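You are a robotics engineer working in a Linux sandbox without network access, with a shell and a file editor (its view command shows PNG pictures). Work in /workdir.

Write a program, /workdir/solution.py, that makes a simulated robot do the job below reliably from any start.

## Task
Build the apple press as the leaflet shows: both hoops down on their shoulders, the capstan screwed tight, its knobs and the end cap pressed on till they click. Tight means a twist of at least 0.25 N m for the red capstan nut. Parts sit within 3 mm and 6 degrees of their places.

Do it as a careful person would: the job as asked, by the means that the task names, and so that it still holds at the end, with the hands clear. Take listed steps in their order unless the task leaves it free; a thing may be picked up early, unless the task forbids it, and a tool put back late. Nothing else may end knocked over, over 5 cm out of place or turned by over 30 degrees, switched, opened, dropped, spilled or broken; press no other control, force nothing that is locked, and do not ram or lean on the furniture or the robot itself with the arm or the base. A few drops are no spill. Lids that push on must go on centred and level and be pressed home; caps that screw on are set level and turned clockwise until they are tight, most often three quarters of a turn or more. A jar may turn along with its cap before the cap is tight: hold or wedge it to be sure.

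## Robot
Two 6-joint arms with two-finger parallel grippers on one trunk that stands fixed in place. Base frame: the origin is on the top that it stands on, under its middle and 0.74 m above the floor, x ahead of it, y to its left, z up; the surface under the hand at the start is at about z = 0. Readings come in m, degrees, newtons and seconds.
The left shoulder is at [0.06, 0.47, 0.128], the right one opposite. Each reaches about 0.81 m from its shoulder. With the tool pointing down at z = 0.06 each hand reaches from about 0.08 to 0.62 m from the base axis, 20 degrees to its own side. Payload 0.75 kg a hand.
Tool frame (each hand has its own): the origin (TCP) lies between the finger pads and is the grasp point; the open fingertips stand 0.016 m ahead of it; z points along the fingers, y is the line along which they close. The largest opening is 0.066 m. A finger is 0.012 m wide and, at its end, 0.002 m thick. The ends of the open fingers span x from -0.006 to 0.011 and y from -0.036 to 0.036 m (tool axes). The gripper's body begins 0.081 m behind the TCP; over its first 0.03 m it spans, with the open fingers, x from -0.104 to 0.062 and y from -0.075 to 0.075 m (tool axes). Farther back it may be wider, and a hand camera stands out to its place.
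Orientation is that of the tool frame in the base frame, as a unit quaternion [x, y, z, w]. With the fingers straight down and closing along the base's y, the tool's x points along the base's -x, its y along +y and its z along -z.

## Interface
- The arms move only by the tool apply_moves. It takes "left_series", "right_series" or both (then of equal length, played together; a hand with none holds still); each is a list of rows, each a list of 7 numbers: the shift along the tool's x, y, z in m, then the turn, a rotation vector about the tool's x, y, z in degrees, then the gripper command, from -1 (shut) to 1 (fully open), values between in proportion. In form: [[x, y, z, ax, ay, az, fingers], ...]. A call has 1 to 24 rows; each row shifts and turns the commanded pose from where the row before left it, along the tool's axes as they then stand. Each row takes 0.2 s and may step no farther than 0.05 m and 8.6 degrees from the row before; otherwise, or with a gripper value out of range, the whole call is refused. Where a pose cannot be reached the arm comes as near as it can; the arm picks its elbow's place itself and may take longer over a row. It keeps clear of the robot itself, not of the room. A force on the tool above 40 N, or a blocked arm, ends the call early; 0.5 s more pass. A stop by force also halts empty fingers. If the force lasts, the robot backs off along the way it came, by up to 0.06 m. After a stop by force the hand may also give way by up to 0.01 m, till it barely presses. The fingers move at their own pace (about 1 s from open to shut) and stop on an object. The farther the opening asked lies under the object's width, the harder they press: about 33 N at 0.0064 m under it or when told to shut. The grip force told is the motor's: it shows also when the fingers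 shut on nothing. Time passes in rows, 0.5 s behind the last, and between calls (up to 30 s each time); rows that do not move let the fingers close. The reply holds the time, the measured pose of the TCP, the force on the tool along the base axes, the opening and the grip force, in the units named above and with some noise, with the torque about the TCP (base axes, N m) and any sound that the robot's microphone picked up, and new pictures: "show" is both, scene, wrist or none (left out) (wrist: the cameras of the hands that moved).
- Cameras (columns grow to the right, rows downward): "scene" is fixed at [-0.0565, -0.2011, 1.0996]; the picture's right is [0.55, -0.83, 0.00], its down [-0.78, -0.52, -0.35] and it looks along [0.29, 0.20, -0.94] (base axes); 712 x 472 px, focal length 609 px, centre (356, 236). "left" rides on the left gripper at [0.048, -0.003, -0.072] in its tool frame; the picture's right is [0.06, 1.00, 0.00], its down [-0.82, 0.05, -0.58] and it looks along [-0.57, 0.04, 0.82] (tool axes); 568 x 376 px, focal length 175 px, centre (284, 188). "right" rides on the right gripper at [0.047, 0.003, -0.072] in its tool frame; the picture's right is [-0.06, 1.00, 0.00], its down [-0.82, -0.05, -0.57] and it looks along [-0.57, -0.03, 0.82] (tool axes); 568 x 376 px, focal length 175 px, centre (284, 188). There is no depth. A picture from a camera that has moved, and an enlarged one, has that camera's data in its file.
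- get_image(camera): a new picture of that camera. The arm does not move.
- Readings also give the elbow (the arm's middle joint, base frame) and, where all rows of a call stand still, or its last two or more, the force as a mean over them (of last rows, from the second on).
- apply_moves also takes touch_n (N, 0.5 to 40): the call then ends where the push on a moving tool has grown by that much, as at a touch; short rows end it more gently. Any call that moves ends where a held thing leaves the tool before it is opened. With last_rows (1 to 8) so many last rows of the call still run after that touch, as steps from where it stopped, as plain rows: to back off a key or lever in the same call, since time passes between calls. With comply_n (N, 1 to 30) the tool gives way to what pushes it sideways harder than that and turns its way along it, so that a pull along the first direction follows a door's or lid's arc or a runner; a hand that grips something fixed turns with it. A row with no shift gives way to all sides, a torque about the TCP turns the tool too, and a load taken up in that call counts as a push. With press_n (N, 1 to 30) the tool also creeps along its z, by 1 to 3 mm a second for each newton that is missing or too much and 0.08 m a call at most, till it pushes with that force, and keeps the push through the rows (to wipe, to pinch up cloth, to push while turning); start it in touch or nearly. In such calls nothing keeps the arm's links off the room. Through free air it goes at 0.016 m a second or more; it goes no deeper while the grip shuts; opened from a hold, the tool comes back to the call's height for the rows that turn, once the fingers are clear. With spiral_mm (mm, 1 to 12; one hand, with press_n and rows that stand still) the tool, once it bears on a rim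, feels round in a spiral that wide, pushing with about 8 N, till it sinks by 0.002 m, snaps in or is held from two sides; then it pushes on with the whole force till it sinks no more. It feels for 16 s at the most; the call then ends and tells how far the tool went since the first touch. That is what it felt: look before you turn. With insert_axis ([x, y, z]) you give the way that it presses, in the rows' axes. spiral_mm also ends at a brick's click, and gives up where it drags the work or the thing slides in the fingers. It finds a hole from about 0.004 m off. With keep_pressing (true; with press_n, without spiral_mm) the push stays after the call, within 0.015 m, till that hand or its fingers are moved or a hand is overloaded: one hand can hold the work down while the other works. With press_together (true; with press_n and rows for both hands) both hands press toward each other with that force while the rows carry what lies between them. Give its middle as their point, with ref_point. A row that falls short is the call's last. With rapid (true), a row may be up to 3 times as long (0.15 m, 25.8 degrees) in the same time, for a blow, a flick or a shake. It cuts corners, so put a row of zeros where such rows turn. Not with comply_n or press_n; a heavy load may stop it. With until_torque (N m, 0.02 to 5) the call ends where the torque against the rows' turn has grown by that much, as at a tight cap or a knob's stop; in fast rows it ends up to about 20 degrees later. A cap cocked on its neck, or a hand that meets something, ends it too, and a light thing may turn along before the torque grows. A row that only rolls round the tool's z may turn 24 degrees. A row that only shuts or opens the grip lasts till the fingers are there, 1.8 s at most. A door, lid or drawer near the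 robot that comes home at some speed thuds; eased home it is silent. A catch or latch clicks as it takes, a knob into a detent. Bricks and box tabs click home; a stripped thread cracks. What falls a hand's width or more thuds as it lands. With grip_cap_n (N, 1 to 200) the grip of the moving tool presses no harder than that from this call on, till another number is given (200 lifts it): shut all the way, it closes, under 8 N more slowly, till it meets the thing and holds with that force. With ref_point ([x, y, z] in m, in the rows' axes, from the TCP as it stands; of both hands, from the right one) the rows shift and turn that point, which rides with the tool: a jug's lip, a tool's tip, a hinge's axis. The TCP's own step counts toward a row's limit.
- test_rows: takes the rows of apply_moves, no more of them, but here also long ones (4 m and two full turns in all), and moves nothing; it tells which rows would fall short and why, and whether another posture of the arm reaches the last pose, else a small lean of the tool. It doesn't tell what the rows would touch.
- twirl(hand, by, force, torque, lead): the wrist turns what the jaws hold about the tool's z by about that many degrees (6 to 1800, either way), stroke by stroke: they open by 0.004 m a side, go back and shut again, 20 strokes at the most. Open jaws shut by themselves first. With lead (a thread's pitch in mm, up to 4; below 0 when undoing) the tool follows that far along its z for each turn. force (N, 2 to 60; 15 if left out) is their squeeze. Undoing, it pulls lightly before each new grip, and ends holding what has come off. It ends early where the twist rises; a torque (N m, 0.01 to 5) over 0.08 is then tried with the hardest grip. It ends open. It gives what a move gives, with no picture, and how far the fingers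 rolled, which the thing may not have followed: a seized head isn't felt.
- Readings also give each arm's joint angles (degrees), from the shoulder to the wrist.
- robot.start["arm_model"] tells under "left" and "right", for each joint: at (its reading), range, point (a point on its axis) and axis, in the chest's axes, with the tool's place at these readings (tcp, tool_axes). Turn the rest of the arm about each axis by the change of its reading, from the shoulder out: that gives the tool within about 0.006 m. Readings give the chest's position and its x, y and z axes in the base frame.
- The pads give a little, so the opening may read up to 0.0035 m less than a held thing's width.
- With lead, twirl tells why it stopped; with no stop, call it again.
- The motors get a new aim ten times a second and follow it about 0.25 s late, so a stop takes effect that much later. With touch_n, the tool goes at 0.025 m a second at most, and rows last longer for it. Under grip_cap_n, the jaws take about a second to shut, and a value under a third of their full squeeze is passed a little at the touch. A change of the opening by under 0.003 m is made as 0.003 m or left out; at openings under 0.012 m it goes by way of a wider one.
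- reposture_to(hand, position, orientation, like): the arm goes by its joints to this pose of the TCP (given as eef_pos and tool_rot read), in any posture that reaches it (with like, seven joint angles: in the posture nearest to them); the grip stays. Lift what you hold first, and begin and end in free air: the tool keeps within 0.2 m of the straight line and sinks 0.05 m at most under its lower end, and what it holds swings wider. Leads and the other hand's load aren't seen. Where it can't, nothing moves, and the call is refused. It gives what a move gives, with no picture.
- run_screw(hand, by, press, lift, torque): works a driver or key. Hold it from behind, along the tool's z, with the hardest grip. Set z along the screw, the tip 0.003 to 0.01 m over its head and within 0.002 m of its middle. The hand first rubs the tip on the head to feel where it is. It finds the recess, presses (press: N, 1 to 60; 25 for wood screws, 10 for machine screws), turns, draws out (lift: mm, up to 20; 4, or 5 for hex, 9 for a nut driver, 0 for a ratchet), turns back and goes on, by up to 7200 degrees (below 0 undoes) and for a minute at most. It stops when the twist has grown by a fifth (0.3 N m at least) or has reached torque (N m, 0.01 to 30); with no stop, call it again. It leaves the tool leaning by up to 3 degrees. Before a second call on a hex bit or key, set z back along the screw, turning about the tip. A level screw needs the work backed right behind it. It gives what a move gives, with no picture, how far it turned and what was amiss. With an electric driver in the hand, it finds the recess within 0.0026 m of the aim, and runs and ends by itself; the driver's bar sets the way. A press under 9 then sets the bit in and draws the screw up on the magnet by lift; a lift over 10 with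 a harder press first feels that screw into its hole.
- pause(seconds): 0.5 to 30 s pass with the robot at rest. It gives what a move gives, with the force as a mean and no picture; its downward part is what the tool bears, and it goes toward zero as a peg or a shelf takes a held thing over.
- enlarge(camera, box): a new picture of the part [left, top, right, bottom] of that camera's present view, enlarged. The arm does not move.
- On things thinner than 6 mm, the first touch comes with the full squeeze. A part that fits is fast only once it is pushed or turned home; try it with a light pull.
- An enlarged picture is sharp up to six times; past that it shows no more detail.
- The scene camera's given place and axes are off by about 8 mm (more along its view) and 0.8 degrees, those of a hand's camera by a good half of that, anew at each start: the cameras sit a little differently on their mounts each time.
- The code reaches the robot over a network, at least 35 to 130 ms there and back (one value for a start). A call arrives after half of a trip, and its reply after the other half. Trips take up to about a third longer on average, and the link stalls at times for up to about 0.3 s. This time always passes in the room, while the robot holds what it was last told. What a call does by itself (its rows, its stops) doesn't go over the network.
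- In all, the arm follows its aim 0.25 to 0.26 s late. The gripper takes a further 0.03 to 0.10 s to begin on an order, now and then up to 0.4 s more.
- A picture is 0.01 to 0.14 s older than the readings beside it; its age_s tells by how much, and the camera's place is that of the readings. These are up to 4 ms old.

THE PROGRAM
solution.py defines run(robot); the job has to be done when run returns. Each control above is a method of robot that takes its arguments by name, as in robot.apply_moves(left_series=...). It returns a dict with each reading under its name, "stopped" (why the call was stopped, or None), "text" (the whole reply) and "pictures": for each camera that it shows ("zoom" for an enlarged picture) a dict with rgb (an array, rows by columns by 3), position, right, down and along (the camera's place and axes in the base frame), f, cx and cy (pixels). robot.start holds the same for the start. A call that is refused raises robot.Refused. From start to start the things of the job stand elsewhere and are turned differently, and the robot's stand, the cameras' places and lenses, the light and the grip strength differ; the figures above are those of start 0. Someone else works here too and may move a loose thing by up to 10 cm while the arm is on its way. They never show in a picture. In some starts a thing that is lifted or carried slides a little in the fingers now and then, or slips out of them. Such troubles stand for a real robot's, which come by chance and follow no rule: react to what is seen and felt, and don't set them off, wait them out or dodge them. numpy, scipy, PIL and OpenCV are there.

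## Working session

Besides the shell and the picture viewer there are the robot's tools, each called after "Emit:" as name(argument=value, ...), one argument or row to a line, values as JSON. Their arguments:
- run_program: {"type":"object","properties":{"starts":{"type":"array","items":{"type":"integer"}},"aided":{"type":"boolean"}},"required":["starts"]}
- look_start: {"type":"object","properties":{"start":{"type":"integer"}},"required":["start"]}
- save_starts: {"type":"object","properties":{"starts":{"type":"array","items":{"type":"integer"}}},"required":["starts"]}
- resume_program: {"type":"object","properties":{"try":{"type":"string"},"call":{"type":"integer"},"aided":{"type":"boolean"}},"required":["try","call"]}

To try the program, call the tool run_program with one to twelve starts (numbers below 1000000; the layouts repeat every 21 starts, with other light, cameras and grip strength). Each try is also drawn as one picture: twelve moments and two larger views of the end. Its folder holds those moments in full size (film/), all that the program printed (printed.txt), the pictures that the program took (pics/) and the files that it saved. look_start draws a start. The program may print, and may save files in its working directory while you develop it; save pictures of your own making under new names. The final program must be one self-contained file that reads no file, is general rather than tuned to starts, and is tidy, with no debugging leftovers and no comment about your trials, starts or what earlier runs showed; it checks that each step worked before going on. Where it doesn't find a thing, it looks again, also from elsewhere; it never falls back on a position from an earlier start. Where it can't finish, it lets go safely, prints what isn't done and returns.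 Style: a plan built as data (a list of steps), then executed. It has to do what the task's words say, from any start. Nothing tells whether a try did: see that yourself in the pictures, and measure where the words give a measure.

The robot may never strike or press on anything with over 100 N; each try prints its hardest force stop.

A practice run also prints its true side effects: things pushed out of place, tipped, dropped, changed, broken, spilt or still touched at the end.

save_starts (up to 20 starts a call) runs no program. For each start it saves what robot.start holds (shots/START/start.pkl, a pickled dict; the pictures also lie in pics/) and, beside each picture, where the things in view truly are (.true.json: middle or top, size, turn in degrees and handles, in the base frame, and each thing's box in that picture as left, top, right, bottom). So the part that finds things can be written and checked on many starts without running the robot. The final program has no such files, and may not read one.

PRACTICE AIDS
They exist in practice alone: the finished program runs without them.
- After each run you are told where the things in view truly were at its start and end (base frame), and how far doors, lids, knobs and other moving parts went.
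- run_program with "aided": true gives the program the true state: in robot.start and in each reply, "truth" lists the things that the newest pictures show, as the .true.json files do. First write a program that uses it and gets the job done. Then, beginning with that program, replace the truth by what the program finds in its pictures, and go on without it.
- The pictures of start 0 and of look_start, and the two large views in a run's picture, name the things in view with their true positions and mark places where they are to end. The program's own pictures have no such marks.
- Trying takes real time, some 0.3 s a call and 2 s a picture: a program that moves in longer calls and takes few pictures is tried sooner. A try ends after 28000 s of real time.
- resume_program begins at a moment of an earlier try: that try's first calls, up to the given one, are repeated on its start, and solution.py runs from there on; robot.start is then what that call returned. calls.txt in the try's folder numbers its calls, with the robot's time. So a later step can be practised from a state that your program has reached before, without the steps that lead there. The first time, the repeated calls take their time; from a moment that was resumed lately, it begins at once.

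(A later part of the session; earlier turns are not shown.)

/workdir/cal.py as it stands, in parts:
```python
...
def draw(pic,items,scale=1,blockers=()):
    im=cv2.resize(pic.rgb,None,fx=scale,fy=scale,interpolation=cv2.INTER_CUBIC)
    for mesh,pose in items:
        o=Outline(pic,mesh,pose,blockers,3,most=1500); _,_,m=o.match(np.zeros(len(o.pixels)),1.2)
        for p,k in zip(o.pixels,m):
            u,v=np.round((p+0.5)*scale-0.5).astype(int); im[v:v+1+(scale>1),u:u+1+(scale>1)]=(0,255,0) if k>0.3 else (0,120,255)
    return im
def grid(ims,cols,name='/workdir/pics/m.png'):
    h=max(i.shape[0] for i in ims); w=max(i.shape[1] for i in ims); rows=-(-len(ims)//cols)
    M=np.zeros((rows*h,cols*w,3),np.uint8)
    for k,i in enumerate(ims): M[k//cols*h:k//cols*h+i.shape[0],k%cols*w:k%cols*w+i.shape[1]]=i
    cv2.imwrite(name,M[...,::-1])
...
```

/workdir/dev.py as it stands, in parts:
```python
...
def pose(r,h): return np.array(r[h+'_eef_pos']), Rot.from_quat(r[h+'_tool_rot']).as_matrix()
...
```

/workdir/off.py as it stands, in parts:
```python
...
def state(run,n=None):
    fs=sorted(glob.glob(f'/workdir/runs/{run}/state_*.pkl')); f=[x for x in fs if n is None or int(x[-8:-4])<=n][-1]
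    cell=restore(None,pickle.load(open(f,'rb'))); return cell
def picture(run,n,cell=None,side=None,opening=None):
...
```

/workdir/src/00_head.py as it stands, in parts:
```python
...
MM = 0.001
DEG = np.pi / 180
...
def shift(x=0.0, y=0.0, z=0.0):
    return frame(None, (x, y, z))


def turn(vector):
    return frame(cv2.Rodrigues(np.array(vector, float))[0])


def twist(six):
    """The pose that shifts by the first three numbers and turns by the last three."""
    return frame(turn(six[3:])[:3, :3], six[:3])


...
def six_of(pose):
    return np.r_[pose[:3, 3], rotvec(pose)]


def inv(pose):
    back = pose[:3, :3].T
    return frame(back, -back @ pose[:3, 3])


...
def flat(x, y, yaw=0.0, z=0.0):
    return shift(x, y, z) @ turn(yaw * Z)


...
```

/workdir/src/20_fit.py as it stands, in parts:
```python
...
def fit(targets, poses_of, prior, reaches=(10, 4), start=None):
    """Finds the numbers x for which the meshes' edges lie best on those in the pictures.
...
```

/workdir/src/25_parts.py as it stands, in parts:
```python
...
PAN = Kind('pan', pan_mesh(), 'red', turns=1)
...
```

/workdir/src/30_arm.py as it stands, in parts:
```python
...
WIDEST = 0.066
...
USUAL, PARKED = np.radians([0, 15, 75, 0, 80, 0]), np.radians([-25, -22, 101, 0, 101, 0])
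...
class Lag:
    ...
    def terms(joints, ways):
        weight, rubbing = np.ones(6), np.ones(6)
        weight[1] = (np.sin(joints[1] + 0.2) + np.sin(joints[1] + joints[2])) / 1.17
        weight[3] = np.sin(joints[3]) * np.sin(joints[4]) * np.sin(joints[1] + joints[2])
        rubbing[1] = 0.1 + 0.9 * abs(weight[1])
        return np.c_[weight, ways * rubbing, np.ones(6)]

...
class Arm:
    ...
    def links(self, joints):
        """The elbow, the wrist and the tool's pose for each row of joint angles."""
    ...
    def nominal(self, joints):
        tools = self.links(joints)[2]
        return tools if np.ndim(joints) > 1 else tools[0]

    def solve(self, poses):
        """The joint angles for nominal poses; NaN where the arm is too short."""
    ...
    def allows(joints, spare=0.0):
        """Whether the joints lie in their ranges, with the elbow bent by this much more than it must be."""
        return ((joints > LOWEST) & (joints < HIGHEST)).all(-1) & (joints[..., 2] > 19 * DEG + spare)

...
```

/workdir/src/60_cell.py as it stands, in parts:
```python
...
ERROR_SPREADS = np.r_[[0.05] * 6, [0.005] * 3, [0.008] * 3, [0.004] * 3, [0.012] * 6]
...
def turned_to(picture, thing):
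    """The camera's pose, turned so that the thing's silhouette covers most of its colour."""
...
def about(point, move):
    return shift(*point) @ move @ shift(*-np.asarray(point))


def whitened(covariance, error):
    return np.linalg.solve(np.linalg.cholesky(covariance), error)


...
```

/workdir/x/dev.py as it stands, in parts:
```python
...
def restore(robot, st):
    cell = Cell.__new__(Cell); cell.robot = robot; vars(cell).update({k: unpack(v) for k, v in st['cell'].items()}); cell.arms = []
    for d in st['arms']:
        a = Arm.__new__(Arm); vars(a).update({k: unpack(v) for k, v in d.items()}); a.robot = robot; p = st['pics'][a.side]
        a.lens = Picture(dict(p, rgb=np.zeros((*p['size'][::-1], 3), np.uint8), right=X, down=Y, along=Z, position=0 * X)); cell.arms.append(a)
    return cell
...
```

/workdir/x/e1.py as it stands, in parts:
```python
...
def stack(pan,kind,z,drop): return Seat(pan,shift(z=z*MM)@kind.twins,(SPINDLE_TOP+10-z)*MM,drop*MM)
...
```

View /workdir/pics/m.png

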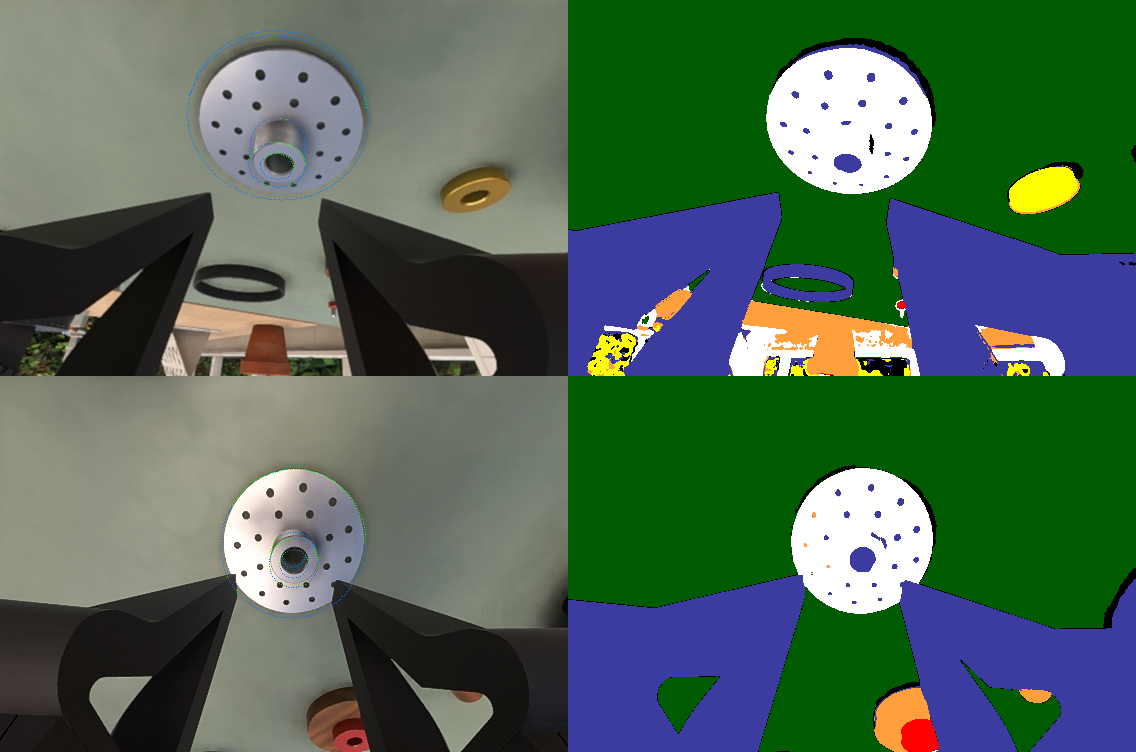

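```bash
cd /workdir && for s in 0 3; do grep -E 'sight' runs/020_start$s/log.txt | grep -v 'sight pan' | cut -c1-130; done; for s in 0 2 3 5; do grep errors runs/020_start$s/log.txt | sed 's/lag \[\[[^]]*\], \[[^]]*\], \[[^]]*\]\]/\n      /g'; done; cat > t2.py <<'E'
from off import *
import sys
def get_views(run):
    cell=state(run,200 if 0 else None) if 0 else restore(None,pickle.load(open(sorted(glob.glob(f'/workdir/runs/{run}/state_*.pkl'))[0],'rb')))
    L=[l.split() for l in open(f'runs/{run}/calls.txt')]; calls=[int(l[0]) for l in L if l[-1]=='enlarge']; scenes=[int(l[0]) for l in L if l[-1]=='get_image']
    ns=[n for n in calls if scenes[0]+16<n<scenes[1]][4:]; views=[[],[]]; ims=[]
    for n in ns:
        p0=picture(run,n); best=None
        for k,a in enumerate(cell.arms):
            q=a.solve(p0.told@inv(a.mount))
            if a.allows(q,-5*DEG) and (best is None): best=k
        k=0 if n<ns[0]+1 else k_prev
        if len(views[0]) and k==0 and n-n_prev>2 and len(views[0])>=5 and abs(1) : k=1
        k_prev,n_prev=k,n
        p=picture(run,n,cell,cell.arms[k].side,WIDEST); seen=inv(turned_to(p,cell.pan))@cell.pan.pose
        f=fit([(p,PAN.mesh,p.covers)],lambda x:[seen@twist(x)],[0.01]*3+[0.05]*3,(24,12,6,3))
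        views[k].append((cell.arms[k].joints,seen@twist(f.x),f.covariance+np.diag([0.2*MM]*3+[0.08*DEG]*3)**2)); ims.append(draw(p,[(PAN.mesh,seen@twist(f.x))],1,p.covers))
        r=six_of(inv(cell.pan.pose)@p.pose@views[k][-1][1]); print(k,n,round(f.score,2),(cell.arms[k].joints/DEG).round(),r[:3]/MM,r[3:]/DEG)
    return cell,views,ims
if __name__=='__main__':
    for run in sys.argv[1:]:
        print(run); cell,views,ims=get_views(run)
    grid([cv2.resize(i,None,fx=.6,fy=.6,interpolation=cv2.INTER_AREA) for i in ims],4)
E
python3 t2.py 020_start0 020_start5 020_start2
```

```text
91 134s sight drain plate 0.62 tool moved [-0.14  0.01 -0.93] [ 0.08 -0.38 -0.12] thing [ 0.14 -0.01] 0.0
117 192s sight stave 0.74 tool moved [-0.55 -0.54 -1.77] [ 0.37  0.82 -0.11] thing [0.68 0.58] 0.8
140 240s sight stave 0.60 tool moved [ 1.35 -1.05  0.61] [-0.01 -0.34  0.  ] thing [-1.35  1.05] 0.0
165 282s sight stave 0.64 tool moved [ 0.78 -0.24 -2.46] [0.3  0.08 0.09] thing [-0.88  0.26] -0.6
188 320s sight stave 0.56 tool moved [ 0.21 -0.04 -1.01] [ 0.17 -0.1   0.01] thing [-0.2   0.04] -0.1
213 364s sight stave 0.69 tool moved [-0.11 -1.21 -3.1 ] [ 0.78  0.14 -0.02] thing [0.11 1.19] 0.1
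236 411s sight stave 0.79 tool moved [-0.24 -0.25 -1.56] [ 0.57  0.22 -0.08] thing [0.33 0.22] 0.5
90 128s sight drain plate 0.75 tool moved [-0.16  0.73  0.91] [-1.08 -0.28 -0.  ] thing [ 0.16 -0.73] 0.0
115 178s sight stave 0.61 tool moved [-0.33  1.54  2.75] [-0.69 -0.33 -0.07] thing [ 0.34 -1.62] 0.5
142 230s sight stave 0.68 tool moved [-0.44 -0.28  3.33] [-0.08  0.45  0.07] thing [0.51 0.32] -0.5
190 317s sight stave 0.64 tool moved [ 0.13 -0.54 -2.17] [-0.05 -0.08  0.02] thing [-0.13  0.56] -0.1
213 352s sight stave 0.70 tool moved [-0.39  0.48  0.54] [-0.27 -0.67  0.15] thing [ 0.38 -0.64] -1.0
238 402s sight stave 0.74 tool moved [-0.29 -0.02 -1.39] [-0.45 -0.16  0.03] thing [ 0.27 -0.01] -0.2
265 451s sight stave 0.77 tool moved [ 0.03 -1.14  3.51] [ 0.01  0.21 -0.16] thing [-0.01  1.3 ] 1.0
291 497s sight stave 0.62 tool moved [-0.3  -0.21 -1.07] [-0.14 -0.46  0.04] thing [0.31 0.26] -0.3
87 117s errors [ 2.44 -0.41  1.29 -5.36 -2.55  0.96] [ 4.29 -1.59 -2.35] [-0.38 -3.18 -0.29] [-0.65 -0.09 -1.6  -0.57 -1.85 -0.17] 
       [-0.06 -0.11 -0.06 -0.71  0.97 -1.55] [ 1.48 -4.53 -4.87] [ 0.33  3.94 -1.32] [-0.12 -0.24 -0.57 -0.34 -0.71 -0.24] 
      
85 100s errors [ 1.5  -0.5   0.97 -5.29 -1.7  -1.96] [-7.3   6.83  1.16] [-6.17 -1.93 -2.08] [ 0.35  2.87 -1.66 -1.28 -3.45 -0.7 ] 
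       [-0.81 -0.4   0.47  4.82  1.13  0.28] [ 0.14  2.18 -5.27] [4.9  1.47 0.98] [-0.62 -0.2  -0.87 -0.15 -1.   -0.1 ] 
      
86 107s errors [-1.86 -0.88  0.92  3.5   2.76 -3.05] [-1.97  2.58 -2.46] [ 0.31  1.28 -2.36] [ 0.77  2.25 -0.72 -0.76 -1.41 -0.35] 
       [ 1.04 -0.13 -0.21  1.23 -0.5   2.07] [ 5.22 -2.63 -7.19] [-0.33 -1.35 -0.93] [-0.36 -0.29 -0.29 -0.18 -0.22 -0.04] 
      
125 206s errors [-0.43 -0.38  0.46  2.61  2.41  2.58] [-3.87 -0.38 -6.62] [ 7.02 -1.31 -0.05] [-0.47  0.49 -1.39 -0.71 -1.91 -0.31] 
       [ 1.18  0.33  0.32 -3.98  0.26 -0.95] [-1.55  6.63 -2.25] [-2.37  2.2  -0.28] [-0.22 -0.28 -0.32 -0.26 -0.25 -0.07] 
      
020_start0
0 36 0.7 [ 59. -26. 120.   0.  49.   1.] [-1.19  0.66  1.25] [-0.14 -0.02  0.07]
0 38 0.72 [ 22.   6. 101.  50.  76. -21.] [-0.95 -1.04  1.37] [-0.37 -0.08 -0.12]
0 40 0.77 [42. 15. 71. 30. 80. 84.] [0.89 0.02 0.57] [-0.63 -0.05  0.09]
0 42 0.74 [ 62.  26.  51.  -6.  96. -28.] [-1.13  0.79 -0.85] [-0.    0.19 -0.09]
0 44 0.78 [ 80.  17.  70. -34.  83. -76.] [ 0.49  2.35 -0.43] [ 0.21 -0.22  0.08]
0 46 0.71 [ 96.   5.  99. -48.  78.  18.] [-0.7   0.7  -0.73] [0.09 0.23 0.13]
0 48 0.7 [ 49. -50. 151.  29.  30.  -2.] [-1.1   0.37  0.77] [ 0.23 -0.02 -0.24]
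0 50 0.74 [ 55.  10.  65.   3.  93. -13.] [-1.29  0.1  -0.56] [-0.03  0.27  0.01]
1 53 0.62 [ 58. -31. 124.  -0.  51.   0.] [ 0.1  -0.26 -0.37] [ 0.22 -0.09  0.02]
1 55 0.64 [ 18.   3. 105.  50.  77. -24.] [ 0.15 -0.11  0.35] [0.34 0.2  0.35]
1 57 0.77 [39. 11. 78. 31. 79. 82.] [0.72 0.62 0.13] [ 0.46 -0.11  0.11]
1 59 0.75 [ 60.  20.  60.  -6.  93. -27.] [0.54 0.09 0.28] [-0.02 -0.22 -0.11]
1 61 0.75 [ 80.  13.  76. -34.  82. -75.] [0.63 0.28 0.63] [ 0.06 -0.68 -0.27]
1 63 0.62 [ 97.   2. 103. -48.  78.  20.] [ 0.08 -0.13 -0.11] [ 0.17 -0.52 -0.22]
1 65 0.62 [ 44. -56. 153.  30.  36.  -5.] [-0.88 -0.14  0.39] [ 0.01 -0.03  0.41]
1 67 0.72 [ 54.   5.  71.   3.  91. -14.] [ 0.23 -0.2  -0.  ] [ 0.06 -0.05 -0.14]
020_start5
0 36 0.7 [ 51. -37. 128.   0.  53.  -1.] [-0.13  0.26  3.4 ] [-0.09 -0.09 -0.06]
0 38 0.71 [  9.  -1. 111.  49.  79. -26.] [ 0.62 -0.06  0.91] [ 0.18  0.06 -0.34]
0 40 0.77 [32.  5. 86. 31. 78. 80.] [-0.15  0.62  0.15] [ 0.03 -0.07 -0.15]
0 42 0.74 [ 54.  13.  71.  -6.  89. -27.] [-1.03 -0.69 -0.61] [0.1  0.02 0.1 ]
0 44 0.76 [ 75.   7.  85. -34.  81. -72.] [-1.91 -0.1  -0.82] [-0.01 -0.23  0.28]
0 46 0.71 [ 94.  -2. 108. -47.  80.  23.] [-1.21  0.28 -0.51] [-0.15 -0.    0.18]
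0 48 0.69 [ 28. -66. 155.  34.  47. -11.] [-2.37  2.4   1.08] [ 0.49 -0.01 -0.36]
0 50 0.75 [ 47.  -2.  80.   3.  90. -14.] [ 0.05 -0.99  0.16] [-0.01 -0.04  0.06]
1 53 0.68 [ 60. -13. 110.   0.  48.   0.] [0.23 0.85 0.37] [ 0.32 -0.07 -0.07]
1 55 0.69 [ 28.  16.  87.  50.  75. -15.] [ 0.08  0.24 -0.17] [ 0.64  0.21 -0.06]
1 57 0.73 [45. 31. 47. 29. 87. 90.] [ 0.53 -0.59 -0.21] [0.54 0.27 0.08]
1 60 0.75 [ 78.  33.  44. -33.  90. -84.] [-1.68  0.34 -0.67] [-0.05  0.19 -0.07]
1 62 0.68 [ 91.  15.  85. -48.  76.  12.] [-1.4   0.75 -0.85] [-0.06  0.14 -0.21]
1 64 0.67 [ 53. -33. 143.  34.  20.  -7.] [-0.39 -0.23  0.21] [ 0.16 -0.06  0.07]
1 66 0.73 [ 56.  28.  37.   4. 102. -13.] [-0.5   1.04  0.09] [0.32 0.27 0.03]
020_start2
0 36 0.64 [ 55. -37. 127.   0.  54.  -0.] [0.24 1.94 5.27] [-0.52 -0.34  0.12]
0 38 0.65 [ 12.  -2. 111.  49.  79. -27.] [-0.59 -0.44  0.74] [ 0.17  0.24 -0.24]
0 40 0.76 [35.  5. 86. 31. 78. 80.] [ 0.24 -0.63  0.46] [-0.3  -0.05 -0.52]
0 42 0.75 [ 58.  13.  72.  -6.  89. -27.] [ 0.35  1.53 -1.95] [0.5  0.01 0.12]
0 44 0.74 [ 78.   6.  85. -35.  81. -72.] [ 1.53  0.72 -0.24] [-0.04 -0.63  0.28]
0 46 0.66 [ 98.  -3. 109. -47.  80.  23.] [ 0.99  0.57 -0.07] [-0.09 -0.17 -0.03]
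0 48 0.63 [ 30. -66. 156.  35.  48. -12.] [-1.07  2.44  0.5 ] [ 0.38 -0.56 -0.18]
0 50 0.71 [ 50.  -2.  79.   3.  89. -14.] [0.49 0.44 0.31] [-0.03 -0.07  0.06]
1 53 0.64 [ 61. -18. 114.   0.  48.  -0.] [ 0.79 -1.5   1.24] [ 0.06 -0.14  0.02]
1 55 0.66 [ 27.  12.  93.  50.  75. -18.] [ 0.78 -0.04 -0.27] [ 0.15 -0.27  0.29]
1 57 0.79 [45. 24. 59. 30. 83. 87.] [-0.36  0.42  0.6 ] [0.44 0.07 0.05]
1 59 0.73 [ 64.  42.  23.  -7. 109. -29.] [ 0.66 -0.15 -0.76] [-0.02 -0.14  0.06]
1 61 0.73 [ 80.  26.  57. -33.  86. -80.] [ 0.42  0.07 -0.26] [ 0.14 -0.35  0.01]
1 63 0.62 [ 95.  11.  91. -48.  77.  14.] [-0.1  -0.14 -0.54] [ 0.02  0.02 -0.19]
1 65 0.62 [ 53. -40. 147.  33.  23.  -7.] [-1.01 -2.62 -0.31] [-0.45  0.08  0.3 ]
1 67 0.75 [ 57.  19.  51.   2.  98. -13.] [ 0.38 -0.02 -0.18] [ 0.04 -0.11  0.01]
```

```bash
cd /workdir && cat > t3.py <<'E'
from t2 import *
D={}
for run in ('020_start0','020_start2','020_start3','020_start5'):
    cell,views,_=get_views(run); D[run]=views
pickle.dump(D,open('data/views.pkl','wb'))
E
python3 t3.py >/dev/null; cat > t4.py <<'E'
from off import *
D=pickle.load(open('data/views.pkl','rb'))
def torques(arm,q):
    el,wr,T=arm.links(q); n=len(q); e=1e-5; out=[]
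    def U(q):
        el,wr,T=arm.links(q); return 9.81*(0.8*(arm.shoulder[2]+0.7*(el[:,2]-arm.shoulder[2]))+0.75*(el[:,2]+0.55*(wr[:,2]-el[:,2]))+0.9*(wr[:,2]+0.07*T[:,2,2]-0.008*T[:,2,0]))
    return -np.stack([(U(q+e*np.eye(6)[k])-U(q))/e for k in range(6)],1)
def run_model(name,terms,sp,verbose=False):
    tot=0
    for run,views in D.items():
        cell=restore(None,pickle.load(open(sorted(glob.glob(f'/workdir/runs/{run}/state_*.pkl'))[0],'rb'))); m=15+len(sp); S=np.r_[ERROR_SPREADS[:15],sp]
        Q=[np.array([v[0] for v in vs]) for vs in views]; Tq=[torques(a,q) for a,q in zip(cell.arms,Q)]; m0=[a.errors[6:12].copy() for a in cell.arms]
        def res(x,raw=False):
            back=inv(cell.pan.pose@flat(*x[-3:])); P=[];R=[]
            for k,a in enumerate(cell.arms):
                e=x[:-3].reshape(2,-1)[k]; q=Q[k]+e[:6]+terms(Q[k],Tq[k],e[15:])
                C=shift(*e[12:15])@a.nominal(q)@twist(e[6:12])@a.mount
                r=[six_of(back@c@v[1]) for c,v in zip(C,views[k])]; R.append(np.array(r))
                P+=[whitened(v[2],u) for u,v in zip(r,views[k])]+[e/S,(e[6:12]-m0[k])/np.r_[[.0007]*3,[.004]*3]]
            return R if raw else np.concatenate(P+[x[-3:]/[.02,.02,.1]])
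        x0=np.concatenate([np.r_[a.errors[:15],np.zeros(len(sp))] for a in cell.arms]+[np.zeros(3)])
        r=least_squares(res,x0,x_scale=.01,max_nfev=15); tot+=2*r.cost; R=res(r.x,True)
        if verbose:
            for k in (0,1):
                e=r.x[:-3].reshape(2,-1)[k]; print('  ',run,k,'rms',np.sqrt((R[k][:,:3]**2).mean())/MM,'off',e[:6]/DEG,'base',e[12:15]/MM,'x',e[15:]/DEG)
    print(name,round(tot))
np.set_printoptions(precision=2)
run_model('none',lambda q,t,e:0,[])
run_model('gain',lambda q,t,e:e*(q-USUAL),[.012]*6)
run_model('elastic',lambda q,t,e:t*np.r_[0,e],[.005,.005,.03,.03,.03],True)
run_model('backlash',lambda q,t,e:np.tanh(t/.05)*np.r_[0,e],[.01]*5,True)
run_model('el+gain',lambda q,t,e:t*np.r_[0,e[:5]]+e[5:]*(q-USUAL),[.005,.005,.03,.03,.03]+[.012]*6)
run_model('el+back',lambda q,t,e:t*np.r_[0,e[:5]]+np.tanh(t/.05)*np.r_[0,e[5:]],[.005,.005,.03,.03,.03]+[.01]*5,True)
E
python3 t4.py
```

```text
none 2053
gain 569
   020_start0 0 rms 0.4876821341616998 off [ 2.21 -1.25 -0.06 -5.34 -1.95  1.08] base [-0.22 -3.93 -0.45] x [0.16 0.18 1.05 0.77 1.64]
   020_start0 1 rms 0.22209547490212483 off [ 0.07 -0.13  0.09 -0.71  0.99 -1.43] base [0.28 3.9  1.39] x [ 0.03 -0.04  0.51  0.38 -0.17]
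   020_start2 0 rms 1.6066373841609984 off [ 2.4  -2.47  4.34 -5.18 -2.07 -1.98] base [-0.58 -2.67  3.15] x [ 0.36 -0.89  1.69  3.27 -1.82]
   020_start2 1 rms 0.5543331211013249 off [-1.77 -1.2  -1.18  4.72  1.61  0.51] base [0.56 2.82 1.34] x [0.11 0.39 0.44 0.15 0.48]
   020_start3 0 rms 1.1910035849643221 off [-1.28 -2.04  1.08  3.55  2.41 -2.97] base [0.22 1.91 2.33] x [ 0.27 -0.1   1.26  1.86  0.84]
   020_start3 1 rms 0.2700282183614404 off [ 0.79 -0.26  0.36  1.25 -0.35  2.15] base [-0.22 -1.85  0.15] x [ 0.01 -0.13  0.21  0.18 -0.48]
   020_start5 0 rms 0.9866466289938474 off [-1.23 -1.77  2.77  2.48  2.21  2.67] base [ 0.5  -2.7   2.96] x [ 0.21 -0.53  0.7   1.85 -0.97]
   020_start5 1 rms 0.24389072702424103 off [ 1.67  0.27 -0.19 -3.99  0.36 -1.08] base [-0.34  2.56  1.21] x [0.02 0.1  0.18 0.15 0.13]
elastic 964
   020_start0 0 rms 0.5947291200454936 off [ 2.26  0.54 -0.9  -5.33 -1.42  0.93] base [-0.34 -1.03 -4.24] x [ 0.12 -0.04  0.01 -0.1   0.49]
   020_start0 1 rms 0.305649197367961 off [-0.16  0.17 -0.36 -0.71  1.1  -1.5 ] base [ 0.3   1.12 -0.12] x [ 0.02 -0.01  0.08  0.02  0.07]
   020_start2 0 rms 1.0902200788449048 off [ 2.57 -0.29 -1.56 -5.28 -0.88 -2.  ] base [-0.77  1.68 -6.07] x [ 0.81 -0.06  0.17 -0.01  0.63]
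   020_start2 1 rms 0.5347146257123702 off [-2.08 -0.09 -0.44  4.74  1.97  0.36] base [ 0.59 -1.39 -0.86] x [-0.   -0.02 -0.01 -0.12  0.31]
   020_start3 0 rms 0.7253531163761184 off [-1.23 -0.07 -1.17  3.52  3.37 -3.12] base [ 0.07  4.04 -5.25] x [ 0.44 -0.05  0.01 -0.01  0.79]
   020_start3 1 rms 0.27768562162389193 off [ 0.49 -0.11 -0.3   1.25 -0.33  2.14] base [-0.19 -3.85 -0.15] x [-0.   -0.01  0.04  0.01 -0.05]
   020_start5 0 rms 0.6837321898928777 off [-1.1  -0.59 -0.67  2.43  2.93  2.69] base [ 0.37 -0.95 -2.66] x [ 0.48 -0.03  0.01 -0.    0.41]
   020_start5 1 rms 0.29235774129608244 off [ 1.46  0.47  0.13 -3.99  0.33 -1.1 ] base [-0.3   0.9   1.21] x [0.02 0.01 0.04 0.06 0.02]
backlash 651
el+gain 469
   020_start0 0 rms 0.42736809079003374 off [ 2.27 -1.21 -0.87 -5.36 -1.78  1.07] base [-0.23 -4.44 -1.5 ] x [ 0.15  0.35  1.33  0.49  0.32 -0.01 -0.03 -0.07  0.02  0.35]
   020_start0 1 rms 0.3124063031413183 off [ 0.04 -0.24  0.   -0.71  1.05 -1.4 ] base [0.31 4.44 1.12] x [ 0.03  0.01  0.68 -0.14 -0.07  0.    0.    0.01  0.12 -0.15]
   020_start2 0 rms 0.7153773787202489 off [ 2.66 -0.93 -0.81 -5.3  -0.85 -1.87] base [-0.68 -0.94 -3.44] x [ 0.06 -0.05  1.56  0.23  0.22  0.79 -0.03 -0.02  0.11  0.5 ]
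   020_start2 1 rms 0.5230915631923865 off [-1.88 -1.18 -1.23  4.71  1.64  0.5 ] base [0.62 1.19 0.95] x [ 0.11  0.41  0.47  0.04  0.1  -0.05 -0.05 -0.01  0.03  0.11]
   020_start3 0 rms 0.5614331138865446 off [-1.16 -0.59 -1.08  3.51  3.21 -3.01] base [ 0.12  2.58 -2.21] x [ 0.06  0.11  0.98  0.24  0.24  0.4  -0.04 -0.08  0.05  0.54]
   020_start3 1 rms 0.3252548497307448 off [ 0.62 -0.39  0.1   1.24 -0.35  2.19] base [-0.17 -2.4   0.18] x [ 0.02 -0.03  0.36 -0.3  -0.08 -0.02  0.    0.01  0.13 -0.2 ]
   020_start5 0 rms 0.4583091386947621 off [-1.07 -1.06 -0.08  2.44  2.86  2.77] base [ 0.45 -2.33 -1.18] x [ 0.05 -0.03  0.74  0.03 -0.01  0.46 -0.   -0.06  0.08  0.14]
   020_start5 1 rms 0.26495369183161394 off [ 1.64  0.04 -0.45 -4.04  0.17 -0.98] base [-0.29  2.25  1.03] x [ 0.03  0.23  0.24 -0.51 -0.02  0.   -0.02  0.02  0.34 -0.1 ]
el+back 326
```

```bash
cd /workdir && cat > t4.py <<'E'
from off import *
D=pickle.load(open('data/views.pkl','rb'))
def torques(arm,q):
    e=1e-5
    def U(q):
        el,wr,T=arm.links(q); return 9.81*(0.8*(arm.shoulder[2]+0.7*(el[:,2]-arm.shoulder[2]))+0.75*(el[:,2]+0.55*(wr[:,2]-el[:,2]))+0.9*(wr[:,2]+0.07*T[:,2,2]-0.008*T[:,2,0]))
    return -np.stack([(U(q+e*np.eye(6)[k])-U(q))/e for k in range(6)],1)
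def run_model(name,terms,sp,verbose=False,loose=1,fs=1e-5,geo=1e-6):
    tot=[]
    for run,views in D.items():
        cell=restore(None,pickle.load(open(sorted(glob.glob(f'/workdir/runs/{run}/state_*.pkl'))[0],'rb'))); S=np.r_[ERROR_SPREADS[:15],fs,geo,geo,sp]
        Q=[np.array([v[0] for v in vs]) for vs in views]; Tq=[torques(a,q) for a,q in zip(cell.arms,Q)]; m0=[a.errors[6:12].copy() for a in cell.arms]
        def res(x,raw=False):
            back=inv(cell.pan.pose@flat(*x[-3:])); P=[];R=[]
            for k,a in enumerate(cell.arms):
                e=x[:-3].reshape(2,-1)[k]; q=Q[k]+e[:6]+terms(Q[k],Tq[k],e[18:])
                C=shift(*e[12:15])@about(a.shoulder,turn([e[16],e[17],0]))@a.nominal(q)@twist(e[6:12])@a.mount
                r=[six_of(back@c@shift(z=e[15]*v[1][2,3])@v[1]) for c,v in zip(C,views[k])]; R.append(np.array(r))
                P+=[whitened(v[2],u) for u,v in zip(r,views[k])]+[e/S,(e[6:12]-m0[k])/np.r_[[.0007]*3,[.004]*3]/loose]
            return R if raw else np.concatenate(P+[x[-3:]/[.02,.02,.1]])
        x0=np.concatenate([np.r_[a.errors[:15],np.zeros(3+len(sp))] for a in cell.arms]+[np.zeros(3)])
        r=least_squares(res,x0,x_scale=.01,max_nfev=15); tot+=[round(2*r.cost)]; R=res(r.x,True)
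        if verbose:
            for k in (0,1):
                e=r.x[:-3].reshape(2,-1)[k]; print('  ',run,k,'rms %.2f'%(np.sqrt((R[k][:,:3]**2).mean())/MM),'off',e[:6]/DEG,'dm',(e[6:9]-m0[k][:3])/MM,'base',e[12:15]/MM,'f %.2f'%(e[15]*100),'geo',e[16:18]/DEG,'x',e[18:]/DEG)
                if verbose>1: print(np.c_[Q[k]/DEG,Tq[k][:,1:],R[k][:,:3]/MM].round(1))
    print(name,tot,sum(tot))
np.set_printoptions(precision=2)
if __name__=='__main__':
    run_model('loose mount',lambda q,t,e:0,[],loose=10)
    run_model('focal',lambda q,t,e:0,[],fs=.02)
    run_model('geo',lambda q,t,e:0,[],geo=.02)
    run_model('all3',lambda q,t,e:0,[],True,loose=10,fs=.02,geo=.02)
    run_model('el+back',lambda q,t,e:t*np.r_[0,e[:5]]+np.tanh(t/.05)*np.r_[0,e[5:]],[.005,.005,.03,.03,.03]+[.01]*5,True,loose=10,fs=.02,geo=.02)
E
python3 t4.py
```

```text
loose mount [196, 962, 396, 303] 1857
focal [206, 985, 405, 332] 1928
geo [134, 963, 353, 323] 1773
   020_start0 0 rms 0.53 off [ 2.4  -0.25 -0.59 -5.3  -1.6   1.34] dm [-0.52  1.49  4.66] base [-0.32 -0.93  1.1 ] f -0.54 geo [1.05 0.15] x []
   020_start0 1 rms 0.23 off [-0.09 -0.51 -0.37 -0.72  1.17 -1.54] dm [0.35 0.13 1.8 ] base [0.32 1.01 2.11] f -0.10 geo [-0.62  0.65] x []
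   020_start2 0 rms 1.91 off [ 2.73  0.94 -3.06 -5.12 -0.69 -2.58] dm [3.21 2.23 2.59] base [-0.94  5.02  2.18] f 1.52 geo [1.   0.59] x []
   020_start2 1 rms 0.56 off [-2.27 -0.67 -0.17  4.71  1.68  0.63] dm [-1.03 -0.91  4.05] base [ 0.66 -4.56  2.51] f -0.45 geo [-0.57  0.15] x []
   020_start3 0 rms 1.09 off [-1.19  0.56 -1.97  3.57  3.36 -2.58] dm [2.78 0.83 0.09] base [-0.04  5.09  1.14] f 1.01 geo [0.82 0.21] x []
   020_start3 1 rms 0.20 off [ 0.14 -0.75 -0.25  1.21 -0.28  1.35] dm [-0.37  0.06  3.11] base [-0.17 -4.81  1.7 ] f -0.38 geo [-0.23  0.96] x []
   020_start5 0 rms 1.15 off [-0.97  0.41 -1.58  2.46  3.05  2.21] dm [2.54 1.17 3.15] base [0.28 0.9  2.87] f 0.70 geo [0.22 0.51] x []
   020_start5 1 rms 0.30 off [ 1.38  0.05  0.16 -3.98  0.43 -0.56] dm [1.28 0.17 1.52] base [-0.25 -0.84  2.48] f 0.07 geo [-0.67 -0.17] x []
all3 [110, 861, 321, 267] 1559
   020_start0 0 rms 0.40 off [ 2.22 -0.87 -0.55 -5.31 -1.99  1.31] dm [1.6  0.67 2.31] base [-0.24 -2.51  1.35] f 0.59 geo [-0.07 -0.36] x [ 0.14  0.28  1.57  1.06  0.3  -0.   -0.02 -0.05 -0.02  0.35]
   020_start0 1 rms 0.21 off [ 0.02 -0.41 -0.62 -0.72  1.19 -1.55] dm [0.21 0.04 2.66] base [0.25 2.48 2.57] f -0.10 geo [-0.68  0.67] x [-0.01  0.03 -0.01  0.15  0.08 -0.01 -0.02  0.   -0.03  0.15]
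   020_start2 0 rms 0.63 off [ 2.65 -0.81 -1.32 -5.28 -0.9  -2.16] dm [1.82 0.86 1.18] base [-0.75  0.33 -1.27] f 1.15 geo [0.18 0.16] x [ 0.04  0.01  1.5   0.85  0.31  0.73 -0.05 -0.01 -0.    0.74]
   020_start2 1 rms 0.38 off [-2.02 -0.57 -0.43  4.67  1.23  0.44] dm [ 2.14 -0.    1.71] base [ 0.62 -0.03  4.23] f 0.90 geo [ 0.75 -0.39] x [ 0.1   0.3   1.24  0.66  0.03 -0.02 -0.02  0.02  0.08  0.01]
   020_start3 0 rms 0.44 off [-1.55 -0.33 -0.84  3.51  3.01 -2.82] dm [ 2.37 -0.51 -0.17] base [ 0.09  2.22 -0.2 ] f 0.92 geo [-0.28 -0.22] x [ 0.07  0.09  1.39  0.77  0.23  0.37 -0.03 -0.07  0.03  0.54]
   020_start3 1 rms 0.20 off [ 0.28 -0.72 -0.5   1.21 -0.21  1.39] dm [-0.76 -0.01  3.5 ] base [-0.26 -2.1   1.51] f -0.54 geo [-0.42  1.04] x [-0.01  0.02 -0.15 -0.05  0.03 -0.03 -0.02 -0.01 -0.03  0.07]
   020_start5 0 rms 0.42 off [-1.1  -0.68 -0.39  2.38  2.77  2.3 ] dm [0.92 0.3  3.63] base [ 0.41 -0.87  1.33] f 0.18 geo [-0.33  0.21] x [ 0.03  0.    1.03  0.56  0.08  0.42 -0.02 -0.07  0.03  0.31]
   020_start5 1 rms 0.25 off [ 1.64  0.08 -0.47 -4.    0.24 -0.49] dm [1.53 0.24 1.89] base [-0.3   0.81  3.24] f 0.28 geo [-0.48 -0.28] x [ 0.01  0.19  0.17 -0.04  0.04  0.   -0.02  0.04  0.15 -0.02]
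el+back [43, 73, 39, 35] 190
```

```bash
cd /workdir && cat > t5.py <<'E'
from t4 import *
for run,views in D.items():
    cell=restore(None,pickle.load(open(sorted(glob.glob(f'/workdir/runs/{run}/state_*.pkl'))[0],'rb')))
    # pan pose from right arm alone with offsets-only model
    a=cell.arms[1]; Q=np.array([v[0] for v in views[1]])
    def res(x):
        back=inv(cell.pan.pose@flat(*x[-3:])); C=a.nominal(Q+x[:6])@twist(a.errors[6:12]+x[6:12])@a.mount
        return np.concatenate([whitened(v[2],six_of(back@c@v[1])) for c,v in zip(C,views[1])]+[x/np.r_[[.05]*6,[.001]*3,[.004]*3,.02,.02,.1]])
    r=least_squares(res,np.zeros(15),x_scale=.01); pan=cell.pan.pose@flat(*r.x[-3:]); print(run,'pan',pan[:2,3],round(2*r.cost))
    for k,a in enumerate(cell.arms):
        Q=np.array([v[0] for v in views[k]]); T=torques(a,Q); prev=np.vstack([PARKED,Q[:-1]])
        dq=np.array([a.solve(pan@inv(v[1])@inv(twist(a.errors[6:12]+k*r.x[6:12])@a.mount))-v[0] for v in views[k]])
        for q,t,d,p in zip(Q,T,dq-np.median(dq,0),prev): print(k,' '.join('%5.0f'%v for v in q/DEG),'|',' '.join('%5.2f'%v for v in t[1:]),'|',' '.join('%5.2f'%v for v in d/DEG),'|',''.join('+-'[int(v<0)] for v in q-p))
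E
python3 t5.py
```

```text
020_start0 pan [ 0.35 -0.02] 45
0    59   -26   120     0    49     1 |  2.61  4.27  0.00  0.42  0.00 |  0.06  0.13  0.02 -0.37  0.05  0.34 | +-++-+
0    22     6   101    50    76   -21 |  5.76  3.78 -0.44 -0.05  0.05 |  0.32 -0.90  0.72 -0.04 -0.80  0.21 | -+-++-
0    42    15    71    30    80    84 |  6.98  4.00 -0.25  0.13  0.02 |  0.36  0.06 -0.38 -0.45  0.37  0.39 | ++--++
0    62    26    51    -6    96   -28 |  7.92  3.90  0.03  0.13 -0.01 | -0.33  0.25 -0.43  0.26  0.37 -0.45 | ++--+-
0    80    17    70   -34    83   -76 |  7.12  3.97  0.28  0.10 -0.02 | -0.83  0.21 -0.56  0.98  0.26 -1.11 | +-+---
0    96     5    99   -48    78    18 |  5.72  3.84  0.44 -0.02 -0.05 | -0.90 -0.06 -0.02  0.57 -0.05 -0.93 | +-+--+
0    49   -50   151    29    30    -2 |  0.18  4.31 -0.12  0.45  0.03 |  2.31 -0.08  0.45 -4.06 -1.79  4.86 | --++--
0    55    10    65     3    93   -13 |  6.29  3.92 -0.05  0.20  0.00 | -0.06 -0.37  0.64  0.04 -0.35 -0.21 | ++--+-
1    58   -31   124    -0    51     0 |  2.08  4.28  0.00  0.42 -0.00 |  0.10  0.20 -0.24 -0.08  0.57  0.18 | +-+--+
1    18     3   105    50    77   -24 |  5.37  3.75 -0.45 -0.06  0.05 |  0.41 -0.72  0.55 -0.42 -0.57  0.73 | -+-++-
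1    39    11    78    31    79    82 |  6.49  4.00 -0.25  0.12  0.02 |  0.07  0.09 -0.21 -0.15  0.35  0.25 | ++--++
1    60    20    60    -6    93   -27 |  7.43  3.94  0.03  0.13 -0.01 | -0.20  0.01  0.02  0.26  0.23 -0.27 | ++--+-
1    80    13    76   -34    82   -75 |  6.67  3.98  0.29  0.10 -0.02 | -0.65 -0.31  0.26  0.83 -0.23 -0.84 | +-+---
1    97     2   103   -48    78    20 |  5.34  3.81  0.44 -0.03 -0.05 | -0.72 -0.40 -0.05  0.89 -0.22 -1.32 | +-+--+
1    44   -56   153    30    36    -5 | -0.36  4.34 -0.16  0.43  0.03 |  1.51 -0.01  0.32 -1.97 -0.92  2.66 | --++--
1    54     5    71     3    91   -14 |  5.80  3.95 -0.05  0.21 -0.00 | -0.07  0.08 -0.02  0.08  0.22 -0.18 | ++--+-
020_start2 pan [0.35 0.07] 104
0    55   -37   127     0    54    -0 |  1.37  4.29 -0.00  0.42  0.00 |  2.49  0.25 -0.92 -2.85  2.09  3.63 | +-++--
0    12    -2   111    49    79   -27 |  4.76  3.70 -0.44 -0.08  0.05 | -1.14 -1.23  2.01  0.16 -0.58 -1.57 | -+-++-
0    35     5    86    31    78    80 |  5.84  3.99 -0.25  0.11  0.02 | -0.12 -0.44  1.54 -0.70 -0.38 -0.21 | ++---+
0    58    13    72    -6    89   -27 |  6.66  3.97  0.03  0.13 -0.01 | -0.28  0.05  1.39  0.44 -0.17  0.21 | ++--+-
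0    78     6    85   -35    81   -72 |  5.94  3.97  0.29  0.08 -0.02 | -0.32  1.30 -1.06  1.28  1.78 -0.38 | +-+---
0    98    -3   109   -47    80    23 |  4.77  3.77  0.44 -0.06 -0.05 |  0.31  1.99 -2.20  1.41  2.36 -0.56 | +-+--+
0    30   -66   156    35    48   -12 | -1.11  4.33 -0.25  0.38  0.03 | 10.67 -2.52 -1.24 -12.43 -2.02 15.55 | --++--
0    50    -2    79     3    89   -14 |  5.07  3.98 -0.05  0.21 -0.00 |  0.12 -0.05  0.92 -0.16  0.17  0.40 | ++--+-
1    61   -18   114     0    48    -0 |  3.47  4.26 -0.00  0.42 -0.00 |  0.37  0.01  0.05 -0.45  0.09  0.47 | ++++--
1    27    12    93    50    75   -18 |  6.46  3.86 -0.44 -0.01  0.05 |  0.10 -0.61  0.51 -0.20 -0.54  0.56 | -+-++-
1    45    24    59    30    83    87 |  7.77  3.98 -0.24  0.14  0.02 |  0.03  0.58 -0.99 -0.08  0.50  0.29 | ++--++
1    64    42    23    -7   109   -29 |  8.96  3.63  0.03  0.13 -0.01 | -0.09  2.17 -4.18  0.10  2.09 -0.53 | ++--+-
1    80    26    57   -33    86   -80 |  7.94  3.96  0.28  0.12 -0.02 | -0.40 -0.01 -0.05  0.52 -0.09 -1.09 | +-+---
1    95    11    91   -48    77    14 |  6.42  3.90  0.44  0.01 -0.05 | -0.19 -0.27  0.48  0.25 -0.22 -0.88 | +-+--+
1    53   -40   147    33    23    -7 |  1.04  4.22 -0.10  0.42  0.03 |  1.22 -0.35  0.58 -2.02 -1.47  2.52 | --++--
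1    57    19    51     2    98   -13 |  7.18  3.83 -0.04  0.20 -0.00 | -0.03  0.28 -0.38  0.08  0.16 -0.29 | ++--+-
020_start3 pan [0.36 0.03] 47
0    57   -31   124    -0    51     0 |  2.08  4.28  0.00  0.42  0.00 | -0.58  0.19 -0.44  0.87  0.43 -1.17 | +-+--+
0    17     2   106    50    78   -24 |  5.29  3.73 -0.44 -0.07  0.05 | -0.26  0.77 -0.74 -0.56  0.59  0.11 | -+-++-
0    37    10    79    31    79    82 |  6.42  4.00 -0.25  0.12  0.02 |  0.17  0.94 -0.79 -0.66  0.76  0.18 | ++--++
0    59    19    62    -6    92   -27 |  7.30  3.95  0.03  0.13 -0.01 |  0.16 -0.25  1.53 -0.00 -1.12 -0.05 | ++--+-
0    78    11    78   -34    82   -74 |  6.52  3.98  0.29  0.10 -0.02 | -0.01 -0.23  1.01  0.52 -0.81  0.05 | +-+---
0    96     2   103   -48    79    21 |  5.28  3.81  0.44 -0.04 -0.05 |  0.64 -0.32  0.93 -0.17 -0.61  0.62 | +-+--+
0    42   -58   154    30    36    -4 | -0.46  4.35 -0.16  0.43  0.03 | -2.86 -0.18 -0.78  3.46  2.19 -4.09 | --++--
0    52     4    73     4    91   -15 |  5.69  3.95 -0.06  0.20  0.00 |  0.01  0.18  0.44  0.00 -0.43 -0.22 | ++--+-
1    59   -23   118     0    48    -0 |  2.91  4.27 -0.00  0.42 -0.00 |  0.46  0.09 -0.21 -0.69  0.33  0.82 | +-++--
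1    23     8    98    50    76   -19 |  6.01  3.82 -0.44 -0.03  0.05 |  0.45 -0.75  0.93 -0.44 -0.84  0.46 | -+-++-
1    42    18    67    30    82    85 |  7.28  3.99 -0.24  0.13  0.02 | -0.02  0.02  0.19  0.06 -0.03 -0.03 | ++--++
1    62    31    43    -6    99   -28 |  8.31  3.85  0.04  0.13 -0.01 | -0.04  0.17 -0.32  0.08  0.21 -0.04 | ++--+-
1    80    20    66   -34    84   -78 |  7.41  3.97  0.28  0.11 -0.02 | -0.42 -0.24  0.03  0.62 -0.27 -0.62 | +-+---
1    95     7    96   -48    77    17 |  5.99  3.86  0.44 -0.01 -0.05 | -0.32 -0.02 -0.64  0.64  0.07 -0.94 | +-+--+
1    50   -46   150    30    27    -3 |  0.49  4.28 -0.11  0.44  0.03 |  2.29 -0.15  0.19 -4.62 -1.19  5.49 | --++--
1    55    13    60     3    94   -13 |  6.66  3.90 -0.04  0.20 -0.00 |  0.02  0.04 -0.03 -0.06  0.03  0.03 | ++--+-
020_start5 pan [0.36 0.06] 42
0    51   -37   128     0    53    -1 |  1.39  4.29 -0.00  0.42 -0.00 | -0.76  0.15  0.55  1.08 -0.28 -0.70 | +-++--
0     9    -1   111    49    79   -26 |  4.84  3.70 -0.45 -0.09  0.05 |  1.45 -0.42  0.15 -0.21 -0.02  1.72 | -+-++-
0    32     5    86    31    78    80 |  5.82  4.00 -0.25  0.11  0.02 |  0.82  0.29 -0.89 -0.37  1.11  1.48 | ++---+
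0    54    13    71    -6    89   -27 |  6.68  3.97  0.03  0.13 -0.01 | -0.05  0.04 -0.72 -0.01  1.02  0.40 | ++--+-
0    75     7    85   -34    81   -72 |  6.00  3.97  0.28  0.08 -0.02 | -0.96 -0.57 -0.15  0.52  0.02 -0.54 | +-+---
0    94    -2   108   -47    80    23 |  4.82  3.77  0.44 -0.05 -0.05 | -1.24 -1.31  0.71 -0.18 -0.78 -0.40 | +-+--+
0    28   -66   155    34    47   -11 | -1.10  4.34 -0.24  0.40  0.03 |  0.71  1.43  1.12  2.30 -2.09 -1.89 | --++--
0    47    -2    80     3    90   -14 |  5.05  3.98 -0.05  0.20  0.00 |  0.05 -0.04 -0.25  0.01  0.74  0.57 | ++--+-
1    60   -13   110     0    48     0 |  4.03  4.26 -0.00  0.42  0.00 | -0.32  0.09 -0.20  0.61  0.28 -0.74 | ++++-+
1    28    16    87    50    75   -15 |  6.99  3.90 -0.44  0.01  0.05 |  0.27  0.05 -0.58 -0.70  0.00  0.96 | -+-++-
1    45    31    47    29    87    90 |  8.40  3.93 -0.23  0.16  0.02 |  0.36 -0.07  0.00 -0.55 -0.30  0.51 | ++--++
1    78    33    44   -33    90   -84 |  8.54  3.90  0.27  0.14 -0.02 |  0.00 -0.26  0.66  0.00 -0.57  0.00 | ++--+-
1    91    15    85   -48    76    12 |  6.91  3.94  0.43  0.04 -0.05 | -0.24 -0.62  0.91  0.29 -0.87 -0.33 | +-+--+
1    53   -33   143    34    20    -7 |  1.71  4.15 -0.08  0.42  0.03 | -0.58  0.00  0.02  0.71  0.24 -0.89 | --++--
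1    56    28    37     4   102   -13 |  7.89  3.70 -0.05  0.21  0.00 |  0.14  0.74 -1.31 -0.16  0.60  0.00 | ++--+-
```

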